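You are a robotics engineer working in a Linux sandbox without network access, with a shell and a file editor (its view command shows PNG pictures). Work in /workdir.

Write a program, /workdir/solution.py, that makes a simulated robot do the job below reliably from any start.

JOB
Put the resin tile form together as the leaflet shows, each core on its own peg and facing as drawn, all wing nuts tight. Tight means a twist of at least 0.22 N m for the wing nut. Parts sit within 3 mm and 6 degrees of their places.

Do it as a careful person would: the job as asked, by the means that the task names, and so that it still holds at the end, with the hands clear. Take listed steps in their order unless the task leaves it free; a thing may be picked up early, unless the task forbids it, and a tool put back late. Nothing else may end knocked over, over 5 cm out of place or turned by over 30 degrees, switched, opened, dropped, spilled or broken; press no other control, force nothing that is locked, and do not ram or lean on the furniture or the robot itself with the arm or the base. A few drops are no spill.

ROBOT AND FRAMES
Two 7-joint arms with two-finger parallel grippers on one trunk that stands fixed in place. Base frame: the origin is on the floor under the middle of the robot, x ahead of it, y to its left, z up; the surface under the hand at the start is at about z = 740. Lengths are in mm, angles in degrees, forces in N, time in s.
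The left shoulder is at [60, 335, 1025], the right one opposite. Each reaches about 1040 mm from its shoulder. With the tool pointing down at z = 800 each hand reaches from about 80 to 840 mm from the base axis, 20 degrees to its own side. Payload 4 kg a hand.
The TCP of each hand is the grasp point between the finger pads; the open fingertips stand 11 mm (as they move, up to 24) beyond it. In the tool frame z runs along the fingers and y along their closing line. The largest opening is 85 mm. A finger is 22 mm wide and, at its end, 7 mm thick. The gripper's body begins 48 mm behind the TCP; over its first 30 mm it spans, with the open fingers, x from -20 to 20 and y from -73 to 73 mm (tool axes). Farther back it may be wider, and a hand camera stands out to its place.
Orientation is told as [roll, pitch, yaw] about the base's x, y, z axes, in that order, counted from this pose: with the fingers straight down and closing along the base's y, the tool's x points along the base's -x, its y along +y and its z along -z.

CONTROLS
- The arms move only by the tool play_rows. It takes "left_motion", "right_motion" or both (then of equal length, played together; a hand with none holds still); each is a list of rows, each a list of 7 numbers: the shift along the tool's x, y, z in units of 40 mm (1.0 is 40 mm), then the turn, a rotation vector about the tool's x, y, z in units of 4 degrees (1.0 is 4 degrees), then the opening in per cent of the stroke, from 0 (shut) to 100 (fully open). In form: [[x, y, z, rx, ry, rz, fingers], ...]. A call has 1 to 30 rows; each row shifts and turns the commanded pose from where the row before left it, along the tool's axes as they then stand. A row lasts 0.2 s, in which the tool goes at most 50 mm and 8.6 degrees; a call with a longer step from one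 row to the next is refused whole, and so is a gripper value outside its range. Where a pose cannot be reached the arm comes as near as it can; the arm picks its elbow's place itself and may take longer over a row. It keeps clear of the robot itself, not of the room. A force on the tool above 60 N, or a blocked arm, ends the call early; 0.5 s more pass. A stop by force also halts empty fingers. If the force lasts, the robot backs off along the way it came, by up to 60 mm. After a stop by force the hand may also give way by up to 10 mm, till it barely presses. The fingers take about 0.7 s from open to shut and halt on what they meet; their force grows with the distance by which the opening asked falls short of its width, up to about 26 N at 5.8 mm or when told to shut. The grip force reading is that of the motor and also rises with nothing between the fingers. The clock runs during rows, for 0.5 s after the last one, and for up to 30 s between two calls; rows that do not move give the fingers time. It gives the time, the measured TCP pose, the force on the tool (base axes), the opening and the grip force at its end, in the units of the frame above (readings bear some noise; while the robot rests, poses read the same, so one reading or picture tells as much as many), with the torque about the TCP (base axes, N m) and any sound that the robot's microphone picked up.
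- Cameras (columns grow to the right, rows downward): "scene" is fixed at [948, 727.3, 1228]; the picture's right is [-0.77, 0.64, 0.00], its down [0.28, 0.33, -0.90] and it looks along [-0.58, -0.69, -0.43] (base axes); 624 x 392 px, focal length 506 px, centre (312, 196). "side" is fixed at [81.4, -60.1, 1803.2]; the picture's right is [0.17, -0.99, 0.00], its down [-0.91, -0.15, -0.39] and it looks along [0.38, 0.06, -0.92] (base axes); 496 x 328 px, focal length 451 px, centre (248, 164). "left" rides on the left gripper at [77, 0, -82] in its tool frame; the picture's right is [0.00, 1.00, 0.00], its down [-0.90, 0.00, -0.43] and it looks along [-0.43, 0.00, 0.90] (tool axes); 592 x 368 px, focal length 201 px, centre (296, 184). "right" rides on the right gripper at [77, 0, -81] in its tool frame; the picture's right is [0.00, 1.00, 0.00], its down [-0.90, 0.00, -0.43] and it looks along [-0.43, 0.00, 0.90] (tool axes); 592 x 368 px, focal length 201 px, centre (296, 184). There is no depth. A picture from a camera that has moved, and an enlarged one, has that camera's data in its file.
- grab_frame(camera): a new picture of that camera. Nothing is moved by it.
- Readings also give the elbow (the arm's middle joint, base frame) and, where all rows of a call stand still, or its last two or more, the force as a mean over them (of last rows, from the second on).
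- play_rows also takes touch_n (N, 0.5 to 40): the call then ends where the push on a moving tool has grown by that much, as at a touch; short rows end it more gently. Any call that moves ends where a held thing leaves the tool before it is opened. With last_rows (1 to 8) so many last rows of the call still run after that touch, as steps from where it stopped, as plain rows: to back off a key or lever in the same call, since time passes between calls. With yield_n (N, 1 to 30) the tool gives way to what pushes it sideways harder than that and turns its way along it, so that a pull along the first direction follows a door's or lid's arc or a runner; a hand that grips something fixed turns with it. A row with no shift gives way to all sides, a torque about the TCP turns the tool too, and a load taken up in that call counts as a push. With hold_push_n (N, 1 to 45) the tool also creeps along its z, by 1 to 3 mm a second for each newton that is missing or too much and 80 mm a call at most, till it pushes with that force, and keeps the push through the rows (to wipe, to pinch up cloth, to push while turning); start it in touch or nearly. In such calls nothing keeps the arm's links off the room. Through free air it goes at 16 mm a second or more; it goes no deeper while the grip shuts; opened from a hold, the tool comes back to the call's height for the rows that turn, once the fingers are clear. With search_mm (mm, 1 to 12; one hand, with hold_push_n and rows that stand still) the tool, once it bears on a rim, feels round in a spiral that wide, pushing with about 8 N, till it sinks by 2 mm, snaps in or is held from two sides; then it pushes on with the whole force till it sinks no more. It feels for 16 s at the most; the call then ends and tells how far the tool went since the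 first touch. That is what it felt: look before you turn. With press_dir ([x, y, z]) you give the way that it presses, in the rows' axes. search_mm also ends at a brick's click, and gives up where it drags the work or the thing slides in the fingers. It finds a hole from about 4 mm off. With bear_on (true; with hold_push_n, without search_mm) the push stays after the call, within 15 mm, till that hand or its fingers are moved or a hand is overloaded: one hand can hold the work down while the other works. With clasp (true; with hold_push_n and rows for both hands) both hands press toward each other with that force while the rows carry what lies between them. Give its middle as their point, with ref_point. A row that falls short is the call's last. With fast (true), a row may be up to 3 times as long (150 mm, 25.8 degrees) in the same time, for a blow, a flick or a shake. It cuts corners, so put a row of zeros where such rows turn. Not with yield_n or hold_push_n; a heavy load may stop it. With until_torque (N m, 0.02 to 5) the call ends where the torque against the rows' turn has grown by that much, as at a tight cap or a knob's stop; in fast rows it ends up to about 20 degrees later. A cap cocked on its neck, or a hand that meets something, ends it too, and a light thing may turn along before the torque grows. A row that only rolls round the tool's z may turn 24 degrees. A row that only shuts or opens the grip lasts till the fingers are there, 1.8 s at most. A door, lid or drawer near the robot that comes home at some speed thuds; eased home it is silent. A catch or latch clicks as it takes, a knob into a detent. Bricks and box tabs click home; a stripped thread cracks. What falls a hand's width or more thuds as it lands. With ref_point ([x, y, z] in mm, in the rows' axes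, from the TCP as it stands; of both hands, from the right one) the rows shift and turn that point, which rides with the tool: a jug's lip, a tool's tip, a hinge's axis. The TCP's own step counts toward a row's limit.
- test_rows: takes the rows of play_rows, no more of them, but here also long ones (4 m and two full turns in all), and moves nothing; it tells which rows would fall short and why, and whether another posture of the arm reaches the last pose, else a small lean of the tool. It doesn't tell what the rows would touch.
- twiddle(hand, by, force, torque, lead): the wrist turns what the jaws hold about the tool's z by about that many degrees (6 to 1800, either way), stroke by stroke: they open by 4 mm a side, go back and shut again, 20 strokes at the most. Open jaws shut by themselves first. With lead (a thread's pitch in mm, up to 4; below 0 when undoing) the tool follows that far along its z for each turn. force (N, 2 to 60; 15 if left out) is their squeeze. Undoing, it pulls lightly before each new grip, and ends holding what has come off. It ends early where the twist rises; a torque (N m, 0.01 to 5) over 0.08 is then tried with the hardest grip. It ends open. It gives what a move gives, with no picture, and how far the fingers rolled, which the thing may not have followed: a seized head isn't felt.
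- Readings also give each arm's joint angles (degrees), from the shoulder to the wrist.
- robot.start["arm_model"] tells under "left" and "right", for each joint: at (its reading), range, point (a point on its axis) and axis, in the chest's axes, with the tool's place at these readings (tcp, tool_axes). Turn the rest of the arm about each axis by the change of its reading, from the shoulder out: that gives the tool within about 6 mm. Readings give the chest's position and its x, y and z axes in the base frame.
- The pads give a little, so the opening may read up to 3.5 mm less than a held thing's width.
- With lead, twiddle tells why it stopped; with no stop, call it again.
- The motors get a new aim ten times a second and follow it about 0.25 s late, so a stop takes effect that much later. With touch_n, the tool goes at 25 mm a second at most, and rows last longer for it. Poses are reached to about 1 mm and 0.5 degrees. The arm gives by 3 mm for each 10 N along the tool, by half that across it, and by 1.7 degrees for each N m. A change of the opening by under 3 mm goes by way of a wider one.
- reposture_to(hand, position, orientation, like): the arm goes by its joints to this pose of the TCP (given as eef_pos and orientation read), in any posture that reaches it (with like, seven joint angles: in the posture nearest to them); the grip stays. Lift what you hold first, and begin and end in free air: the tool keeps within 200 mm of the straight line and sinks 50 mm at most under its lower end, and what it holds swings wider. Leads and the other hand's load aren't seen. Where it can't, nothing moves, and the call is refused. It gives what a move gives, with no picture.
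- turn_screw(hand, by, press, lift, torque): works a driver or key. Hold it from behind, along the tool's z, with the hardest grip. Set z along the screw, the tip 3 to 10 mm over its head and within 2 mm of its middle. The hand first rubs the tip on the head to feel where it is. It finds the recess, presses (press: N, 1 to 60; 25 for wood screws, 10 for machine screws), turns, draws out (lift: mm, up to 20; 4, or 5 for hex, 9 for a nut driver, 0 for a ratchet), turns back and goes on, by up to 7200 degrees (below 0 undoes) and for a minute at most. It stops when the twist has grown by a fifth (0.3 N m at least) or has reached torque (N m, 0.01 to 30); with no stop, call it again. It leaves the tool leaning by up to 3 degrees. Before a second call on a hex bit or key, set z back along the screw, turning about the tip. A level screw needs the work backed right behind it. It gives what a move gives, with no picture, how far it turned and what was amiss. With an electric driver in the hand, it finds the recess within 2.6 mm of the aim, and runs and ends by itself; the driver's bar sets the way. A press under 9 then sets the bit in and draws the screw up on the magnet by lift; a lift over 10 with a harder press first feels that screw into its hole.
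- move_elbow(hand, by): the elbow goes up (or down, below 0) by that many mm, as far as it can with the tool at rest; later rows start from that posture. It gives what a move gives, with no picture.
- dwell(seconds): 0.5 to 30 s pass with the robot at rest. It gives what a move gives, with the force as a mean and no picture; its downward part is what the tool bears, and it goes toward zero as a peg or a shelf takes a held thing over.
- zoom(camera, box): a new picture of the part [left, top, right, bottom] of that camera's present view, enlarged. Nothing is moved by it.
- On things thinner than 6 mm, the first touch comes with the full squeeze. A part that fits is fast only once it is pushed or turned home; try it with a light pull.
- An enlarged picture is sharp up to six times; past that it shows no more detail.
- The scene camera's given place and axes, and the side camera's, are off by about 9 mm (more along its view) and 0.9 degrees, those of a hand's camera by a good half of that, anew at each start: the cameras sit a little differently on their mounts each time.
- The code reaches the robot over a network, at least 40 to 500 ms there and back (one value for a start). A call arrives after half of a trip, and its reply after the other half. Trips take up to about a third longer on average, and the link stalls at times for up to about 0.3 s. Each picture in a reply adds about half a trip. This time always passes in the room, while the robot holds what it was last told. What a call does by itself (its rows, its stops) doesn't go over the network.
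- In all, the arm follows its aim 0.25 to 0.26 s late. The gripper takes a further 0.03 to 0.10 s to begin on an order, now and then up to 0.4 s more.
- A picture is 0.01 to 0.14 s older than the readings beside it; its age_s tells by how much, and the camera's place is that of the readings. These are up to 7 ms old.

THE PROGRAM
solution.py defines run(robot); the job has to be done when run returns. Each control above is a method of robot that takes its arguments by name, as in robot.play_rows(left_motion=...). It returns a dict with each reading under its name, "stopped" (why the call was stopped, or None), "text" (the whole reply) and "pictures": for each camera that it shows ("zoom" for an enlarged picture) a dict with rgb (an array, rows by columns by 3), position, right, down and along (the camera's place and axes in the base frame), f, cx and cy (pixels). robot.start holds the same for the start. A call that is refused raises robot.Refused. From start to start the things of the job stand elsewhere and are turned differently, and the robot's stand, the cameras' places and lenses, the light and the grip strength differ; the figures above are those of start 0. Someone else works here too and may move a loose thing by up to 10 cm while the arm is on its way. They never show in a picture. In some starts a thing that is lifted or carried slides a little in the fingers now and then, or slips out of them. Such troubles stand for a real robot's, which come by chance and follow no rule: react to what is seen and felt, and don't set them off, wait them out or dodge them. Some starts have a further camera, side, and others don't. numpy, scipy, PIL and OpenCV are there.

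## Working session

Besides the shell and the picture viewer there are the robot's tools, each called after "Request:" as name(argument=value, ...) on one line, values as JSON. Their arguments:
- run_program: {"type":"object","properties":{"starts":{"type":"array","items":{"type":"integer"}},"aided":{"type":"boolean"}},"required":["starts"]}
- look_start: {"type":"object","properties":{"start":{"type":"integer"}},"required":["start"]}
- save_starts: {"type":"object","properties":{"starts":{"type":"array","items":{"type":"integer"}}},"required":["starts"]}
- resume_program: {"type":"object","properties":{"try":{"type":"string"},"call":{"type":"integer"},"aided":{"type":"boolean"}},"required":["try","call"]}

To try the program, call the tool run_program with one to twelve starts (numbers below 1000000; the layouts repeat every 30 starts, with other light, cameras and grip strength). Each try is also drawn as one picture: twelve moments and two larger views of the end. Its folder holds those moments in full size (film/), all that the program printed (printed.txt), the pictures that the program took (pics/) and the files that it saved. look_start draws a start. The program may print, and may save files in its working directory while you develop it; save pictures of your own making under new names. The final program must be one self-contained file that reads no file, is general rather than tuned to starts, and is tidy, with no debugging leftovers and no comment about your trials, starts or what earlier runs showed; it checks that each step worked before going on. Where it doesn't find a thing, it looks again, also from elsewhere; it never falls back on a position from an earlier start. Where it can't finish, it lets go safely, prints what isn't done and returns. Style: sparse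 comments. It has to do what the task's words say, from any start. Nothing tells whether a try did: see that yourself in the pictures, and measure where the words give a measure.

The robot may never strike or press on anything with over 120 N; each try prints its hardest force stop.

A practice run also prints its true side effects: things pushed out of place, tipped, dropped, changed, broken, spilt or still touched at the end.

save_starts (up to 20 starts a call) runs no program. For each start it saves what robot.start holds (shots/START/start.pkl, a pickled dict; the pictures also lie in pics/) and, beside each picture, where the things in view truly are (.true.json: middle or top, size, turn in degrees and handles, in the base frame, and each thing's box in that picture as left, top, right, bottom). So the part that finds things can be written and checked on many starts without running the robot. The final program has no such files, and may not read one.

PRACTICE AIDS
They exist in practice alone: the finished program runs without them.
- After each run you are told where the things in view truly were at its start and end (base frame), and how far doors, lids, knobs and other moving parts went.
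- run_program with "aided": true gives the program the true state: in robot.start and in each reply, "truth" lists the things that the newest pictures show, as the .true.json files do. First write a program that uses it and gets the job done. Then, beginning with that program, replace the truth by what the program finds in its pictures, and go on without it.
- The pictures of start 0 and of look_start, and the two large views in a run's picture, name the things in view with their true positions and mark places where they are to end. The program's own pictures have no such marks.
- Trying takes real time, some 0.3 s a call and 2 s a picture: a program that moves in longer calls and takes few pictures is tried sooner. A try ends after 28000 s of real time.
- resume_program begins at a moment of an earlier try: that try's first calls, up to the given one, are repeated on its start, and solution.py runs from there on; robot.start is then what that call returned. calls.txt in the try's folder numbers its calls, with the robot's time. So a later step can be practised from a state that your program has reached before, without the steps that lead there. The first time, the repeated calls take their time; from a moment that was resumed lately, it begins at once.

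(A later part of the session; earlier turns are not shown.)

```bash
cd /workdir; wc -l src/*.py; ls runs | tail -20; cat src/e_planner.py
```

```text
    93 src/a_head.py
   242 src/b_shapes.py
   283 src/c_arm.py
   364 src/d_vision.py
   285 src/e_planner.py
   343 src/f_bench.py
   210 src/g_hands.py
   249 src/h_job.py
    76 src/z_debug.py
  2145 total
022_start105
022_start106
022_start107
022_start111
022_start112
022_start117
022_start118
022_start119
023_start118
023_start121
023_start124
023_start126
023_start128
023_start130
023_start132
023_start139
023_start143
023_start145
023_start146
023_start149

# ---------------------------------------------------------------- planning

GAP = 2.5
Plan = collections.namedtuple('Plan', 'cost arm grasp width target choice slant', defaults=(None,) * 5 + (np.eye(4),))
NO_PLAN = Plan(np.inf)


class Obstacles:
    def __init__(self, solids):
        self.frames, self.halves = (np.array(column) for column in zip(*solids))

    @classmethod
    def of(cls, things):
        return cls([(thing.T @ solid.box, solid.half) for thing in things for solid in thing.shape.solids])

    def clearance(self, frames, boxes, cap):
        """For each frame, the least gap between the obstacles and boxes that ride in it."""
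        boxes, gaps = np.broadcast_to(boxes, (len(frames), *boxes.shape[-3:])), np.full(len(frames), float(cap))
        for first in range(0, len(frames), 400):
            local = inverse(frames[first:first + 400])[:, None] @ self.frames
            middle, half = boxes[first:first + 400].mean(2), np.ptp(boxes[first:first + 400], axis=2) / 2
            spread = np.einsum('hmij,mj->hmi', np.abs(local[..., :3, :3]), self.halves)
            offset = local[:, :, None, :3, 3] - middle[:, None]
            rough = (np.abs(offset) - spread[:, :, None] - half[:, None]).max(-1)
            h, m, b = np.nonzero(rough < cap)
            R = local[h, m, :3, :3]
            own = R.transpose(0, 2, 1)
            axes = np.concatenate([own] + [unit(np.cross(axis, own)) for axis in (X, Y, Z)], 1)
            gap = (np.abs(axes @ offset[h, m, b, :, None]) - np.abs(axes) @ half[h, b, :, None]
                   - np.abs(axes @ R) @ self.halves[m, :, None])[..., 0]
            np.minimum.at(gaps, first + h, np.maximum(rough[h, m, b], gap.max(1)))
        return gaps

    def gripper_clearance(self, tools, widths, gap=GAP, cap=3):
        kinds, kind = np.unique(np.broadcast_to(widths, len(tools)), return_inverse=True)
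        boxes = np.array([gripper_boxes(width, gap) for width in kinds]).reshape(-1, 9, 2, 3)
        return self.clearance(tools, boxes[kind], cap)

    def room(self, shape, poses):
        """How much free space there is around a shape that lies at these poses."""
        level = pose(poses[:, :3, 3], turn(swing(poses[:, :3, :3] @ poses[0, 2, :3], Z)) @ poses[:, :3, :3])
        sideways = 1 - np.abs(poses[0, 2, :3]).round()
        room = np.zeros(len(poses))
        for margin in (1, 6, 12, 20, 30, 45, 65):
            box = shape.bounds + np.outer([-1, 1], (margin + 3) * sideways - 3)
            room[self.clearance(level, box[None], 1) > 0] = margin
        return room


@functools.lru_cache
def grasps(shape, roll=0):
    """Tool poses in the shape's frame, the widths held, and a cost for how insecure each is.

    They reach deep enough for both fingers to bite if the tool is slanted by roll.
    """
    found = []
    for pinch in shape.pinches:
        steps = [np.linspace(-h, h, 2 * int(np.ceil(h / 2)) + 1) for h in pinch.half]
        patch = np.array(list(itertools.product(*steps)))
        first = X if abs(pinch.axis @ Z) > 0.9 else Z
        for pitch, side in itertools.product(range(0, 360, 10), (1, -1)):
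            z, y = turn(pinch.axis * pitch) @ first, side * pinch.axis
            R = np.column_stack([np.cross(y, z), y, z])
            for aside, depth in itertools.product((0, 4, -4, 8, -8), (2.5, 3.5, 5, 6.5, 8, 10, 12, 16, 21)):
                q = (patch @ R)[:, ::2] - [aside, 0]
                q = q[np.abs(q[:, 0]) < 10.5]
                if not len(q):
                    continue
                tip = q[:, 1].min() + depth
                q = q[q[:, 1] < tip]
                bite = np.minimum(tip - q[:, 1], 11 - np.abs(q[:, 0])).max()
                if roll and depth < pinch.width / 2 * np.radians(roll) + 2.5:
                    continue
                cost = pinch.penalty + 6 / bite + 3 * (bite < 3) + 4 / np.sqrt(1 + q.var(0).sum()) + abs(aside) / 10
                for offset in pinch.offsets:
                    p = pinch.middle + offset * X + R @ [aside, 0, tip - fingertip(pinch.width)]
                    found.append((pose(p, R), pinch.width, cost + abs(offset) * shape.radius / 5000))
    poses, widths, costs = (np.array(column) for column in zip(*found))
    own = Obstacles.of([Thing(shape, np.eye(4))])
    clear = own.clearance(poses, np.array([gripper_boxes(width)[4:] for width in widths]), 4) >= 4
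    clear &= own.gripper_clearance(poses, widths + 3, 0) > 1
    return poses[clear], widths[clear], costs[clear]


def slant(roll):
    return pose(20 * Z, turn(roll * X)) @ pose(-20 * Z)


def with_twins(shape, poses, *columns):
    twins = pose(R=shape.symmetries[::1 + len(shape.symmetries) // 20])
    return (twins[:, None] @ poses).reshape(-1, 4, 4), *(np.tile(column, len(twins)) for column in columns)


def rests_of(shape):
    """Every rotation at which the shape lies still, one for each upward direction, and how far from right it is."""
    rests = (shape.rests[:, None] @ shape.symmetries).reshape(-1, 3, 3)
    rests = rests[np.unique(rests[:, 2].round(2) + 0.0, axis=0, return_index=True)[1]]
    return rests, angle(rests[:, None, 2], shape.symmetries[:, 2]).min(1)


def nearest_rest(shape, T):
    """The pose turned into the nearest rest, and how far from right that rest is."""
    rests, wrong = rests_of(shape)
    k = angle(rests[:, 2], T[2, :3]).argmin()
    return pose(T[:3, 3], turn(swing(T[:3, :3] @ rests[k, 2], Z)) @ T[:3, :3]), wrong[k]


def tilt_cost(tools, limit=62):
    tilt = angle(tools[..., :3, 2], -Z)
    return np.where(tilt > limit, np.inf, (tilt / 30) ** 2)


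class Planner:
    """Chooses how to take one thing and where to bring it."""

    def __init__(self, thing, others, board, arms, shunned):
        self.thing, self.shape, self.board, self.arms, self.shunned = thing, thing.shape, board, arms, shunned
        self.obstacles = Obstacles.of(others)

    def snugness(self, tools, widths):
        gap = self.obstacles.gripper_clearance(tools, widths)
        cost = np.where(gap < 0.3, np.inf, 0.5 * (3 - gap))
        for tool in self.shunned:
            distance, turned = apart(tools, tool)
            cost += 3 * ((distance < 30) & (turned < 25))
        return cost

    def picks(self, arm, roll):
        """The grasps that can take the thing where it lies, the best first."""
        poses, widths, costs = with_twins(self.shape, *grasps(self.shape, abs(roll)))
        tools = self.thing.T @ poses @ slant(roll)
        costs = costs + tilt_cost(tools) + arm.reach(tools)
        open_ = np.flatnonzero(np.isfinite(costs))
        costs[open_] += self.snugness(tools[open_], widths[open_])
        order = np.argsort(costs)[:np.isfinite(costs).sum()]
        return poses[order], widths[order], costs[order]

    def best(self, arm, picks, targets, bound=np.inf):
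        """The cheapest pair of a grasp and a target; targets gives poses and their costs for some grasps."""
        plan = Plan(bound)
        for first in range(0, len(picks[0]), 60):
            poses, widths, costs = (column[first:first + 60] for column in picks)
            if costs[0] >= plan.cost:
                break
            places, extra = targets(poses)
            costs = costs[:, None] + extra
            i, k = np.nonzero(costs < plan.cost)
            tools = places[i, k] @ poses[i]
            costs = costs[i, k] + arm.reach(tools)
            order = np.argsort(costs)[:min(800, (costs < plan.cost).sum())]
            if len(order):
                costs = costs[order] + self.snugness(tools[order], widths[i[order]])
                i, k = i[order[costs.argmin()]], k[order[costs.argmin()]]
                if costs.min() < plan.cost:
                    plan = Plan(costs.min(), arm, poses[i], widths[i], places[i, k], k)
        return plan if plan.arm else NO_PLAN

    def goal_targets(self, goals):
        limit = 9 if self.shape is NUT else 36

        def targets(poses):
            places = np.broadcast_to(goals, (len(poses), *goals.shape))
            by_one_wing = (self.shape is NUT) & (np.abs(poses[:, None, 0, 3]) > 11.5)
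            return places, 2 * tilt_cost(places @ poses[:, None], limit) + 30 * by_one_wing
        return targets

    def spots(self):
        """Free places on the mat that both hands reach: poses without their height, and costs."""
        grid = np.array(list(itertools.product(range(-150, 120, 15), range(-380, 381, 20), [MAT])), float)
        points = apply(self.board, grid)
        hovering = pose(points[:, None] + 30 * Z, tool_turn(ORIGIN, np.arange(0, 360, 45)))
        reach = sum(np.minimum(arm.strain(hovering).min(1), 3) for arm in self.arms)
        found = []
        for yaw in range(0, 360, 30):
            R = self.board[:3, :3] @ turn(yaw * Z)
            poses = pose(points - self.shape.bounds[0, 2] * Z, R)
            footprint = (grid[:, None] + self.shape.corners @ turn(yaw * Z).T - BOARD.bounds.mean(0))[..., :2]
            inset = (np.ptp(BOARD.bounds, axis=0)[:2] / 2 - np.abs(footprint)).min((1, 2))
            room = self.obstacles.room(self.shape, poses)
            remote = np.abs(grid[:, 1]) / 300 + np.maximum(-110 - grid[:, 0], 0) / 40 + np.maximum(20 - inset, 0) / 3
            costs = np.where((room < 1) | (inset < 2), np.inf, reach + 40 / np.maximum(room, 3) + remote)
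            for _ in range(3):
                k = costs.argmin()
                found.append((pose(points[k], R), costs[k]))
                costs[np.linalg.norm(points - points[k], axis=1) < 90] = np.inf
        return [np.array(column) for column in zip(*found)]

    def righting(self, places):
        """The cost of gripping the thing at these places aslant from its top end, as it takes to stand it up."""
        top = unit(places[..., :3, 2] * [1, 1, 0] + 1e-3 * X)
        z, y = -unit(Z + 1.1 * top), np.cross(Z, top)
        tools = pose(places[..., :3, 3] - 35 * z, np.stack([np.cross(y, z), y, z], -1)).reshape(-1, 4, 4)
        costs = np.min([arm.reach(tools @ pose(R=R)) for arm in self.arms for R in spins(Z, 2)], 0)
        return np.minimum(costs + self.snugness(tools, 40), 10).reshape(places.shape[:-2])

    def rest_targets(self, righting=True):
        """Targets on the mat; those that leave the thing nearer to the right way up cost less."""
        spots, spot_costs = self.spots
        rests, wrong = rests_of(self.shape)
        later = spot_costs + self.righting(spots @ pose(10 * Z, rests[:, None])) * (wrong[:, None] > 10)
        ways = np.array(list(itertools.product((0, 0.5, 1), (0.5, 4, 10))))
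        leans, drops = ways[:, 0] * self.shape.topples, ways[:, 1]

        def targets(poses):
            axes = np.einsum('rij,nj->nri', rests, poses[:, :3, 2])
            tilts = angle(axes, -Z)
            ranks = wrong * righting + tilts / 3 + 1000 * (tilts > 60 + self.shape.topples)
            r = ranks.argmin(1)
            back = unit(np.cross(axes[np.arange(len(r)), r], -Z))
            R = turn(back[:, None] * leans[:, None]) @ rests[r, None]
            places = pose((drops - (R[..., 2, :] @ self.shape.corners.T).min(-1))[..., None] * Z, R)
            costs = (wrong[r, None] * (3 + self.thing.moves) / 18 + tilt_cost(places @ poses[:, None])
                     + 1.5 * ways[:, 0] ** 2 + drops * (1 / 3 + leans / 100))
            return ((spots[:, None] @ places[:, None]).reshape(len(r), -1, 4, 4),
                    (later[r, :, None] + costs[:, None]).reshape(len(r), -1))
        return targets

    def onward(self, arm, targets):
        """The best target for the thing as the arm holds it now."""
        return self.best(arm, (arm.grasp[None], np.array([arm.span]), np.zeros(1)), targets)

    def plan(self, goals):
        """Straight to a goal if that goes well, else to a better place on the mat.

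        Where the fingers cannot be set square to the thing they are slanted; it comes square as they shut.
        """
        detour = 4 + 3 * self.thing.moves
        for roll in (0, 8, -8, 16, -16):
            picks = {arm: self.picks(arm, roll) for arm in self.arms}
            plan = min((self.best(arm, picks[arm], self.goal_targets(goals)) for arm in self.arms), key=lambda p: p.cost)
            if plan.cost > 4 + detour and any(len(costs) for _, _, costs in picks.values()):
                targets = self.rest_targets()
                relay = min((self.best(arm, picks[arm], targets, plan.cost - detour) for arm in self.arms), key=lambda p: p.cost)
                plan = relay._replace(choice=None) if relay.arm else plan
            if plan.arm:
                return plan._replace(slant=slant(roll))
        return NO_PLAN

    def meetings(self, giver, taker):
        """Poses for the giving hand, each with the other hand's grasp; the best first."""
        poses, widths, costs = grasps(self.shape)
        upright = np.isfinite(tilt_cost(poses, 35))
        poses, widths, costs = with_twins(self.shape, poses[upright], widths[upright], (costs + tilt_cost(poses))[upright])
        hand = Obstacles([(giver.grasp @ pose(box.mean(0)), np.ptp(box, axis=0) / 2) for box in giver.boxes])
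        gaps = hand.gripper_clearance(poses, widths, 8, 25)
        costs = np.where(gaps < 8, np.inf, costs + (25 - gaps) / 8)
        k = np.argsort(costs)[:12]
        leans = np.array([lean * heading(way) for lean in (25, 45, 60) for way in range(0, 360, 30)])
        turns = tool_turn(leans[:, None], np.arange(0, 360, 15)).reshape(-1, 3, 3) @ giver.grasp[:3, :3].T
        places = pose(np.array([[[430, 0, 980]], [[500, 0, 960]]]), turns).reshape(-1, 4, 4)
        costs = costs[k]
        for arm, tools in ((giver, places[:, None] @ giver.grasp), (taker, places[:, None] @ poses[k])):
            costs = costs + arm.strain(tools) + tilt_cost(tools, 70) + 6 * (1 + arm.side * tools[..., 1, 2])
        for tool in self.shunned:
            costs += 3 * (apart(places @ giver.grasp, tool)[1] < 25)[:, None]
        for i in np.argsort(costs.min(1))[:20]:
            j = k[costs[i].argmin()]
            if costs[i].min() < np.inf and self.obstacles.gripper_clearance((places[i] @ poses[j])[None], 85, cap=30)[0] >= 30:
                yield places[i] @ giver.grasp, Plan(costs[i].min(), taker, poses[j], widths[j])

    def slide(self):
        """Where to press on the thing, and by what to slide it."""
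        T, box, plan = self.thing.T, self.shape.bounds[None], NO_PLAN
        shifts = np.array([length * heading(way) for length in (12, 30, 60, 110) for way in range(0, 360, 10)])
        start = self.obstacles.clearance(shifted(T, 2 * Z)[None], box, 1)[0]
        least = np.min([self.obstacles.clearance(shifted(T, part * shifts + 2 * Z), box, 1) for part in (0.15, 0.4, 0.7, 1)], 0)
        room = self.obstacles.room(self.shape, shifted(nearest_rest(self.shape, T)[0], shifts + Z))
        ends = self.thing.centre + shifts
        far = np.min([np.linalg.norm((ends - arm.shoulder)[:, :2], axis=1) for arm in self.arms], 0)
        x, y, _ = apply(inverse(self.board), ends).T
        costs = (60 / (room + 2) + np.maximum(far - 680, 0) / 20 + np.linalg.norm(shifts, axis=1) / 60 + np.abs(y) / 200
                 + 100 * (least < min(start, 0) - 0.5) + 100 * (x < min(BOARD.bounds[0, 0], x.mean() - 1)))
        shift = shifts[costs.argmin()]
        top = np.append(self.thing.centre[:2], self.thing.corners[:, 2].max())
        leans = np.array([ORIGIN] + [lean * heading(way) for lean in (15, 30) for way in range(0, 360, 45)])
        tools = (pose(top, tool_turn(leans[:, None], np.arange(0, 360, 15))) @ pose(-fingertip(0) * Z)).reshape(-1, 4, 4)
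        tools = shifted(tools, np.outer(11 * np.abs(tools[:, 2, 0]) + 7.5 * np.abs(tools[:, 2, 1]), Z))
        gaps = np.minimum(*(self.obstacles.gripper_clearance(shifted(tools, by), 0, 0, 6) for by in (-2 * Z, shift)))
        for arm in self.arms:
            costs = arm.reach(tools) + arm.reach(shifted(tools, shift)) + 4 * tilt_cost(tools) + (6 - gaps) / 2
            if costs.min() < plan.cost:
                plan = Plan(costs.min(), arm, inverse(T) @ tools[costs.argmin()])
        return plan, shift
```

```bash
cd /workdir; cat src/g_hands.py
```

```text
# ---------------------------------------------------------------- handling

STANDOFF = 40


class Handler(Bench):
    """Takes things up and puts them down."""

    def __init__(self, robot):
        super().__init__(robot)
        self.shunned, self.doubted, self.stalls = [], False, 0

    def planner(self, thing):
        return Planner(thing, self.others(thing), self.board.T, self.arms, self.shunned)

    def opening(self, thing, tool, width):
        """The widest useful opening for which there is room."""
        obstacles = Obstacles.of(self.others(thing))
        gap = next((gap for gap in (8, 5) if obstacles.gripper_clearance(tool[None], width, gap)[0] > 2), GAP)
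        return min(width + 2 * gap, 85)

    def pick(self, thing, plan):
        arm, shape, others = plan.arm, thing.shape, self.others(thing)
        tool = thing.T @ plan.grasp @ plan.slant
        arm.opening = self.opening(thing, tool, plan.width)
        self.shunned.append(tool)
        self.travel(arm, tool @ pose(-STANDOFF * Z))
        views = arm.pictures(shape, thing.T, 10)
        T = fit(shape, thing.T, thing.views + views, others, (1,), FLAT).T
        score, thing.views = rate(shape, T[None], in_sight(shape, T, views, others), 0.7)[0][0], []
        log('last look', score, apart(T, thing.T), truth(Thing(shape, T)), pic=(views, [Thing(shape, T)], others))  #dbg
        self.doubted = score < 0.3 and not self.doubted
        if self.doubted:
            self.shunned.pop()
            raise Trouble('it seems to have been moved')
        if score >= 0.3:
            thing.T = T
        self.take_hold(arm, thing, plan)
        self.shunned.pop()
        self.lift(arm, 15)

    def lift(self, arm, height):
        if not arm.lift(height):
            self.release(arm)
            raise Trouble('it is stuck')

    def take_hold(self, arm, thing, plan):
        tool, opening = thing.T @ plan.grasp @ plan.slant, arm.opening
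        growth = fingertip(plan.width) - fingertip(opening)
        skimming = thing.toppled and arm.lowest(tool @ pose(growth * Z)) - thing.corners[:, 2].min() < 1.5
        near = [*range(20, 6, -4), 6, 4.5, 3, 1.5, 0, *(np.arange(-1, -5.5 - growth, -1) if skimming else [0])]
        if arm.feel(tool, -tool[:3, 2], range(STANDOFF - 3, 21, -3), near, 4):
            log('touched at', skimming, P(inverse(tool) @ arm.tool), F(arm))  #dbg
            if (inverse(tool) @ arm.tool)[2, 3] < -5:
                arm.withdraw(STANDOFF)
                raise Trouble('the fingers met something')
            arm.withdraw(growth + 0.7)
        arm.grip(0)
        miss = inverse(tool) @ arm.tool
        log('gripped', arm.width, plan.width, P(miss), F(arm))  #dbg
        if not max(plan.width - 4.5, plan.width / 3) < arm.width < plan.width + 2:
            arm.grip(opening)
            arm.withdraw(STANDOFF)
            raise Trouble('the fingers did not close on it')
        arm.held, arm.span, self.stalls = thing, plan.width, 0
        arm.grasp = plan.grasp @ pose(miss[:3, 3] * [1, 0, 1], turn(turn_vector(miss[:3, :3]) * Y))

    def check_grasp(self, arm):
        """Measures how the thing lies between the fingers, where it may have slid, or, if small, got skew."""
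        shape = arm.held.shape
        if arm.width < arm.span / 3:
            raise Trouble('the fingers are empty')
        views = arm.pictures(shape, arm.load, 10)
        tool = views[0].tool
        T, axes = tool @ inverse(arm.grasp), np.kron(np.eye(2), tool[:3, :3])
        firm, free = (axes @ np.diag([k, 3, k, 30, k, 30]) @ axes.T for k in (3, 0.01))
        found = fit(shape, T, views, (), (0.8,), firm)
        held = found  #dbg
        pads, sights = tool @ pose((fingertip(arm.span) - 6) * Z), [(view, shape.sketch) for view in views]
        pitches = np.arange(-8, 9) * min(200 / shape.radius, 6)
        slides = np.array(list(itertools.product(range(-9, 10, 3), [0], range(-3, 13, 3), [0], pitches, [0])))
        skews = random.uniform([-6, -2, -3, -10, -10, -8], [6, 2, 9, 10, 10, 8], (4000, 6))
        for steps, stiffness, margin in ((slides, free, 0.07), (skews, LOOSE, 0.22)):
            poses = pads @ pose(steps[:, :3], turn(steps[:, 3:])) @ inverse(pads) @ T
            poses = align(likeliest(shape, poses, sights, 1.5, 60), sights, (2, 1.5, 1, 1, 0.7), stiffness)
            slid = [fit(shape, start, views, (), (1,), stiffness)
                    for start in [T, *distinct(shape, poses, rate(shape, poses, sights, 0.7)[0], 4, 1.5)]]
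            found = max([found] + [one for one in slid if one.score > 0.35 and one.evidence > found.evidence],
                        key=lambda one: one.score - margin * (one is not found) - apart(one.T, T)[1] / 100)
            if found.score > 0.5 or shape.radius > 30:
                break
        best = max(slid, key=lambda one: one.evidence)  #dbg
        log('in hand', arm.width, held.score, D(tool, T, held.T), '| slid', best.score, D(tool, T, best.T), truth(Thing(shape, T), tool), '' if found is held else 'TAKEN' + D(tool, T, found.T), pic=(views, [found, best]))  #dbg
        if found.score > 0.25:
            arm.grasp = inverse(found.T) @ tool
        arm.held.T = arm.load

    def bring(self, arm, targets):
        """Carries the held thing to above the best target; returns the plan for it, as the thing then lies in the hand."""
        planner = self.planner(arm.held)
        plan = planner.onward(arm, targets(planner))
        if plan.arm:
            self.travel(arm, self.raised(arm, plan.target @ arm.grasp))
        self.check_grasp(arm)
        return planner.onward(arm, targets(planner))

    def lower(self, arm, target, entry, force, beyond):
        """Lowers the held thing, slowly where it may touch; returns by how much it stopped short."""
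        tool = target @ arm.grasp
        self.travel(arm, shifted(tool, (entry + 20) * Z))
        slow = np.arange(entry + 4, max(entry - 4, 3), -1.2)
        near = [*slow, *np.arange(entry - 4, 3, -4), *np.arange(3, -beyond - 0.1, -1), -beyond]
        touched = arm.feel(tool, Z, entry + np.array([17, 14, 11, 8, 6, 5]), near, force)
        log('lowered', touched, 'at', P(inverse(target) @ arm.load), F(arm))  #dbg
        return arm.load[2, 3] - target[2, 3]

    def release(self, arm):
        thing, arm.held = arm.held, None
        thing.T, thing.handled = arm.load, True
        arm.grip(self.opening(thing, arm.tool, max(arm.span, arm.width)))
        arm.withdraw(STANDOFF)

    def put_down(self, arm):
        thing = arm.held
        thing.moves += 1
        plan = self.bring(arm, Planner.rest_targets)
        if not plan.arm:
            plan = self.bring(arm, lambda planner: planner.rest_targets(False))
        if not plan.arm:
            return self.let_go(arm)
        log('put down', P(inverse(self.board.T) @ plan.target), P(plan.target @ arm.grasp), plan.cost)  #dbg
        self.lower(arm, plan.target, 8, 3, 1)
        self.release(arm)
        thing.T = self.fallen(thing)

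    def let_go(self, arm):
        """Sets a held thing down on whatever is below it."""
        if arm.held:
            arm.go(shifted(arm.aim, (self.board.centre[2] + TABLE - arm.lowest(arm.aim)) * Z), step=4, touch_n=3)
            self.release(arm)

    def fallen(self, thing):
        """Where a thing that was let go probably lies."""
        T = nearest_rest(thing.shape, thing.T)[0]
        return shifted(T, (self.board.centre[2] + MAT - apply(T, thing.shape.corners)[:, 2].min()) * Z)

    def hand_over(self, giver):
        """Passes the held thing to the other hand, which takes it so that it can hold it upright."""
        thing, taker = giver.held, next(arm for arm in self.arms if arm is not giver)
        self.travel(giver, self.raised(giver, giver.aim))
        self.check_grasp(giver)
        for tool, plan in self.planner(thing).meetings(giver, taker):
            if self.try_travel(giver, tool):
                break
        else:
            return giver
        self.check_grasp(giver)
        taker.opening = min(plan.width + 16, 85)
        standoff = thing.T @ plan.grasp @ pose(-STANDOFF * Z)
        way = [standoff @ pose(-90 * Z), standoff]
        log('meeting', P(thing.T), P(tool), P(standoff), plan.cost, P(plan.grasp))  #dbg
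        if not taker.can_follow(taker.route([*way, thing.T @ plan.grasp], 50, 14)):
            log('cannot meet', taker.last)  #dbg
            self.shunned.append(tool)
            return giver
        taker.go(*way)
        views = giver.pictures(thing.shape, thing.T, 10) + taker.pictures(thing.shape, thing.T, 10)
        seen = fit(thing.shape, thing.T, views, [view.fingers for view in views], stiffness=10 * LOOSE)
        log('meeting seen', seen.score, apart(seen.T, thing.T), pic=(views, [seen]))  #dbg
        thing.T = seen.T
        try:
            self.take_hold(taker, thing, plan)
        except Trouble:
            taker.go(way[0], taker.home)
            raise
        giver.held = None
        giver.grip(min(giver.span + 24, 85))
        giver.go(giver.aim @ pose(-130 * Z), giver.home)
        return taker

    def drag(self, thing):
        """Slides a thing that cannot be gripped where it lies into the open, with the fingertips pressed on it."""
        plan, shift = self.planner(thing).slide()
        if not plan.arm:
            raise Trouble('it can be neither gripped nor slid')
        arm, tool = plan.arm, thing.T @ plan.grasp
        log('drag', P(tool), shift, plan.cost)  #dbg
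        arm.opening = 0
        self.travel(arm, shifted(tool, 25 * Z))
        if arm.feel(tool, Z, [22, 18, 14], range(12, -9, -2), 3):
            rows = arm.rows(arm.route([shifted(arm.aim, shift)], 3, 8))
            arm.play(rows, hold_push_n=6, press_dir=[float(v) for v in -tool[2, :3]])
            log('dragged', P(arm.tool), F(arm))  #dbg
            thing.T = shifted(thing.T, shift)
        arm.go(shifted(arm.aim, STANDOFF * Z))

    def recover(self):
        """After trouble: puts down what a hand still holds, and notes where anything else may have fallen."""
        for arm in self.arms:
            if arm.held:
                arm.grip(0)
                self.stalls += 1
                if arm.width < arm.span / 3:
                    arm.held.T = arm.load
                    arm.held.T, arm.held = self.fallen(arm.held), None
                elif self.stalls < 3:
                    self.put_down(arm)
                else:
                    self.let_go(arm)
```

```bash
cd /workdir; cat src/h_job.py
```

```text
# ---------------------------------------------------------------- the job

ATTEMPTS, SCANS = 20, 4
NUDGES = 1.2 * np.array([ORIGIN, X, -X, Y, -Y])
HUB, PAST_WINGS = 15, 45
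TIGHT = 0.36


class Assembly(Handler):
    def goals(self, thing, place):
        """The poses in which the thing may go to its place, and the kind of turn that each is."""
        shape = thing.shape
        if len(thing.tried) >= shape.keys:
            thing.tried.clear()
            thing.misses += 1
        turns = np.array(spins(Z, 12)) if shape is NUT else shape.symmetries
        goals = self.plate.T @ place @ pose(NUDGES[thing.misses % len(NUDGES)] * (shape is WALL), turns)
        kinds = np.arange(len(turns)) % shape.keys
        wanted = ~np.isin(kinds, list(thing.tried))
        return goals[wanted], kinds[wanted]

    def sits(self, thing, place):
        T = inverse(self.plate.T @ place) @ thing.T
        if thing.shape is NUT:
            return np.hypot(*T[:2, 3]) < 2.7 and -3 < T[2, 3] < 14 and angle(T[:3, 2], Z) < 12
        turned = thing.offset(self.plate.T @ place)[1]
        return np.hypot(*T[:2, 3]) < 3.3 and abs(T[2, 3]) < 2.5 and turned < min(5, 250 / thing.shape.radius)

    def got_there(self, thing, place):
        """Whether a thing that was last near its place is seen to sit in it."""
        goal = Thing(thing.shape, self.plate.T @ place)
        if thing.shape is NUT or not within(goal.centre, 40)(thing.centre):
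            return False
        seen = fit(goal.shape, goal.T, self.close_views(goal, 14), self.others(thing), (3, 2, 1))
        log('got there?', seen.score, P(inverse(goal.T) @ seen.T), truth(seen))  #dbg
        if seen.score < 0.62 or not self.sits(seen, place):
            return False
        thing.T = seen.T
        return True

    def choose(self, shape, place):
        """A loose part of this shape; first of all one that is on the plate already."""
        if not self.loose(shape) and self.scans < SCANS:
            self.scans += 1
            self.discover(shape, self.scan(0.25 * (-1) ** self.scans), LIKELY - 0.02 * self.scans)
        if not self.loose(shape):
            raise Trouble('it is nowhere to be seen')

        def rank(thing):
            x, y, z = apply(inverse(self.plate.T), thing.centre)
            return (thing.score < SURE, not (abs(x) < 70 and abs(y) < 150 and z > 0), thing.moves == 0,
                    np.hypot(x - place[0, 3], y - place[1, 3]))
        return min(self.loose(shape), key=rank)

    def insert(self, arm, goal, entry):
        """Returns whether the held thing went all the way down; a nut goes as far as the thread."""
        thing = arm.held
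        short = self.lower(arm, goal, entry, 2.5 if thing.shape.radius > 40 else 4, 2.5)
        doubtful, enough = (9.5, 10.5) if thing.shape is NUT else (1.5, min(entry / 4, 5))
        may_search = short < entry - 5 or (thing.shape is not WALL and (thing.shape.keys == 1 or thing.misses))
        if short > doubtful and may_search:
            arm.feel_for_hole()
            short = arm.load[2, 3] - goal[2, 3]
            log('searched', P(inverse(goal) @ arm.load), F(arm), arm.reading['stopped'])  #dbg
        if short < enough and thing.shape is ROUND:
            self.centre_turn(arm, goal)
        return short < enough

    def centre_turn(self, arm, goal):
        """Turns a core that looks the same all round to the middle of the play on its peg."""
        start, ends = arm.tool, []
        for sense in (1, -1):
            arm.spin(goal[:3, 3], 22 * sense, 1.5, until_torque=0.06)
            ends.append(turn_vector(arm.tool[:3, :3] @ start[:3, :3].T)[2])
        log('play', ends)  #dbg
        arm.spin(goal[:3, 3], (ends[0] - ends[1]) / 2, 3)

    def confirm(self, arm, thing, place, target):
        """Whether the thing that the hand has just left sits in its place; it may have pushed the form aside."""
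        shape, middle = thing.shape, self.plate.T[:3] @ place[:, 3]
        views = arm.pictures(shape, thing.T, 8)
        seen = fit(shape, thing.T if shape is NUT else pose(middle, target[:3, :3]), views, self.others(thing), (1.5, 1), FLAT)
        log('confirm', seen.score, P(inverse(target) @ seen.T), truth(seen), pic=(views, [seen], self.others(thing)))  #dbg
        if seen.score > 0.5:
            thing.T = seen.T
        if seen.score < 0.5 or not within(middle, 1.5)(thing.centre):
            self.measure_form()
        return seen.score > 0.5 and self.sits(thing, place)

    def seat(self, arm, place, entry):
        """Brings the held thing to its place; returns whether it was then seen to sit there."""
        thing, shape = arm.held, arm.held.shape
        for _ in range(len(NUDGES) if shape is WALL else shape.keys + 2):
            goals, kinds = self.goals(thing, place)
            plan = self.bring(arm, lambda planner: planner.goal_targets(goals))
            if not plan.arm:
                break
            log('goal', plan.choice, plan.cost, P(plan.target @ arm.grasp))  #dbg
            if self.insert(arm, plan.target, entry):
                self.release(arm)
                return self.confirm(arm, thing, place, plan.target)
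            thing.tried.add(kinds[plan.choice])
            self.lift(arm, entry + 10 + plan.target[2, 3] - arm.load[2, 3])
        else:
            self.shunned.append(plan.target @ arm.grasp)
        self.put_down(arm)
        self.measure_form()
        return False

    def attempt(self, thing, place, entry):
        """Brings a thing to its place, or nearer to where that can be done; returns whether it sits."""
        if self.got_there(thing, place):
            return True
        self.inspect(thing)
        if self.sits(thing, place):
            return True
        plan = self.planner(thing).plan(self.goals(thing, place)[0])
        if not plan.arm:
            self.drag(thing)
            return False
        log('plan', plan.arm.name, plan.cost, plan.choice, 'grasp', P(plan.grasp), plan.width, 'tool', P(thing.T @ plan.grasp @ plan.slant))  #dbg
        self.pick(thing, plan)
        arm = plan.arm
        if plan.choice is None:
            if nearest_rest(thing.shape, plan.target)[1] > 10 and (thing.shape is WALL or thing.moves > 1):
                arm = self.hand_over(arm)
            self.put_down(arm)
            return False
        return self.seat(arm, place, entry)

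    def between_grooves(self, place):
        """A divider's place as the walls now stand, which have play on their studs."""
        _, y, z = place[:3, 3]
        pairs = (apply(inverse(self.plate.T) @ wall.T, [y * X, -y * X]) for wall in self.walls)
        a, b = sorted((pair[np.abs(pair[:, 1] - y).argmin(), :2] for pair in pairs), key=lambda groove: groove[0])
        return pose([*(a + b) / 2, z], turn(swing(X, [*(b - a), 0])))

    def install(self, shape, nominal, entry):
        """entry is how far above its place a part first meets its pegs, studs or grooves."""
        self.shunned, self.scans = [], 0
        for _ in range(ATTEMPTS):
            log('=====', shape.name, nominal[:3, 3], _)  #dbg
            try:
                self.recover()
                place = self.between_grooves(nominal) if shape is DIVIDER else nominal
                thing = self.choose(shape, place)
                if self.attempt(thing, place, entry) and (shape is not NUT or self.tighten(thing, place)):
                    self.placed.append(thing)
                    thing.views = []
                    return
            except Trouble as trouble:
                print(f'{shape.name}: {trouble}; trying again')
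        raise Trouble(f'a {shape.name} could not be put in its place')

    def tighten(self, nut, place):
        """Screws down a nut that is on its stud; returns whether it is down and tight."""
        seat = (self.plate.T @ place)[:3, 3]
        centre = seat + (fingertip(HUB) - 6.5) * Z
        arm = min(self.arms, key=lambda arm: arm.reach(pose(centre, tool_turn(ORIGIN, np.arange(0, 360, 30)))).min()
                  + (apart(arm.aim, arm.home)[0] < 20))
        wings = np.degrees(np.arctan2(nut.T[1, 0], nut.T[0, 0]))
        arm.opening, tight = PAST_WINGS, False
        for stroke in range(30):
            tools = pose(centre, tool_turn(ORIGIN, wings + np.array([0, 180])))
            tool = tools[np.abs(arm.posture(tools)[3] + 45).argmin()]
            if stroke:
                arm.go(tool, spin=23, fast=True)
                if apart(arm.tool, tool)[0] > 1.2:
                    arm.take_bearings()
                    arm.go(tool)
            else:
                self.travel(arm, shifted(tool, 30 * Z))
                if arm.feel(tool, Z, range(27, 14, -3), range(12, -1, -3), 4):
                    break
            idle = arm.torque
            arm.grip(0)
            if abs(arm.width - HUB) > 4:
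                log('hub missed', arm.width)  #dbg
                break
            if arm.screw(np.clip(125 - arm.twist, 30, 180), 15, until_torque=0.14):
                tight = self.torque_up(arm, idle)
            log('stroke', stroke, arm.twist, arm.width, P(inverse(self.plate.T @ place) @ arm.tool), F(arm), arm.read('elbow').round())  #dbg
            wings = lean_and_yaw(arm.tool[:3, :3])[1]
            arm.grip(PAST_WINGS)
            if tight:
                break
        arm.grip(PAST_WINGS)
        arm.withdraw(STANDOFF)
        nut.T = pose(seat, turn(wings * Z))
        self.inspect(nut)
        log('nut', tight, P(inverse(self.plate.T @ place) @ nut.T))  #dbg
        return tight and np.linalg.norm(nut.centre - seat) < 2.8

    def torque_up(self, arm, idle):
        """Turns on slowly; returns whether the nut then stands still under the full twist."""
        for _ in range(5):
            before, room = arm.tool, 165 - arm.twist
            if room < 8:
                break
            stopped = arm.screw(min(room, 58), 2, until_torque=max(TIGHT + idle - arm.torque, 0.2))
            log(' slow', arm.twist, lean_and_yaw(arm.tool[:3, :3])[1], arm.width, stopped, idle, F(arm))  #dbg
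            if stopped and apart(before, arm.tool)[1] < 3:
                return True
        return False

    def steps(self, cores):
        """The leaflet's steps in their order: shape, place and entry height of each part."""
        yield LINER, pose(4 * Z, turn(90 * Z)), 18
        self.measure_form()
        for side in (1, -1):
            yield WALL, pose([36 * side, 0, 17], turn(90 * side * Z)), STUD_TOP
        self.measure_form()
        for groove in GROOVES:
            yield DIVIDER, pose([0, groove, 21]), 26
        self.measure_form()
        for core, place in cores.items():
            yield core, place, 10
        self.measure_form()
        for side in (1, -1):
            yield BAR, pose([0, 117 * side, 39]), 23
        self.measure_form()
        for x, y in STUDS:
            yield NUT, pose([x, y, NUT_SEAT]), 13

    def clear(self):
        """Lets go of everything and takes the hands away."""
        steps = [functools.partial(step, arm) for step in (self.let_go, self.park) for arm in self.arms]
        for step in (self.recover, self.recover, *steps):
            try:
                step()
            except Trouble as trouble:
                print(f'While clearing the hands: {trouble}')

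    def report(self):
        missing = collections.Counter(PARTS) - collections.Counter(thing.shape for thing in self.placed)
        parts = ', '.join(f'{count} x {shape.name}' for shape, count in missing.items())
        print(f'Not done: {parts}.' if missing else 'The form is put together and the wing nuts are tight.')


def run(robot):
    assembly = Assembly(robot)
    try:
        for step in assembly.steps(assembly.set_up()):
            assembly.install(*step)
    except (Trouble, robot.Refused) as trouble:
        print(f'Stopped: {trouble}')
    assembly.clear()
    assembly.report()
```

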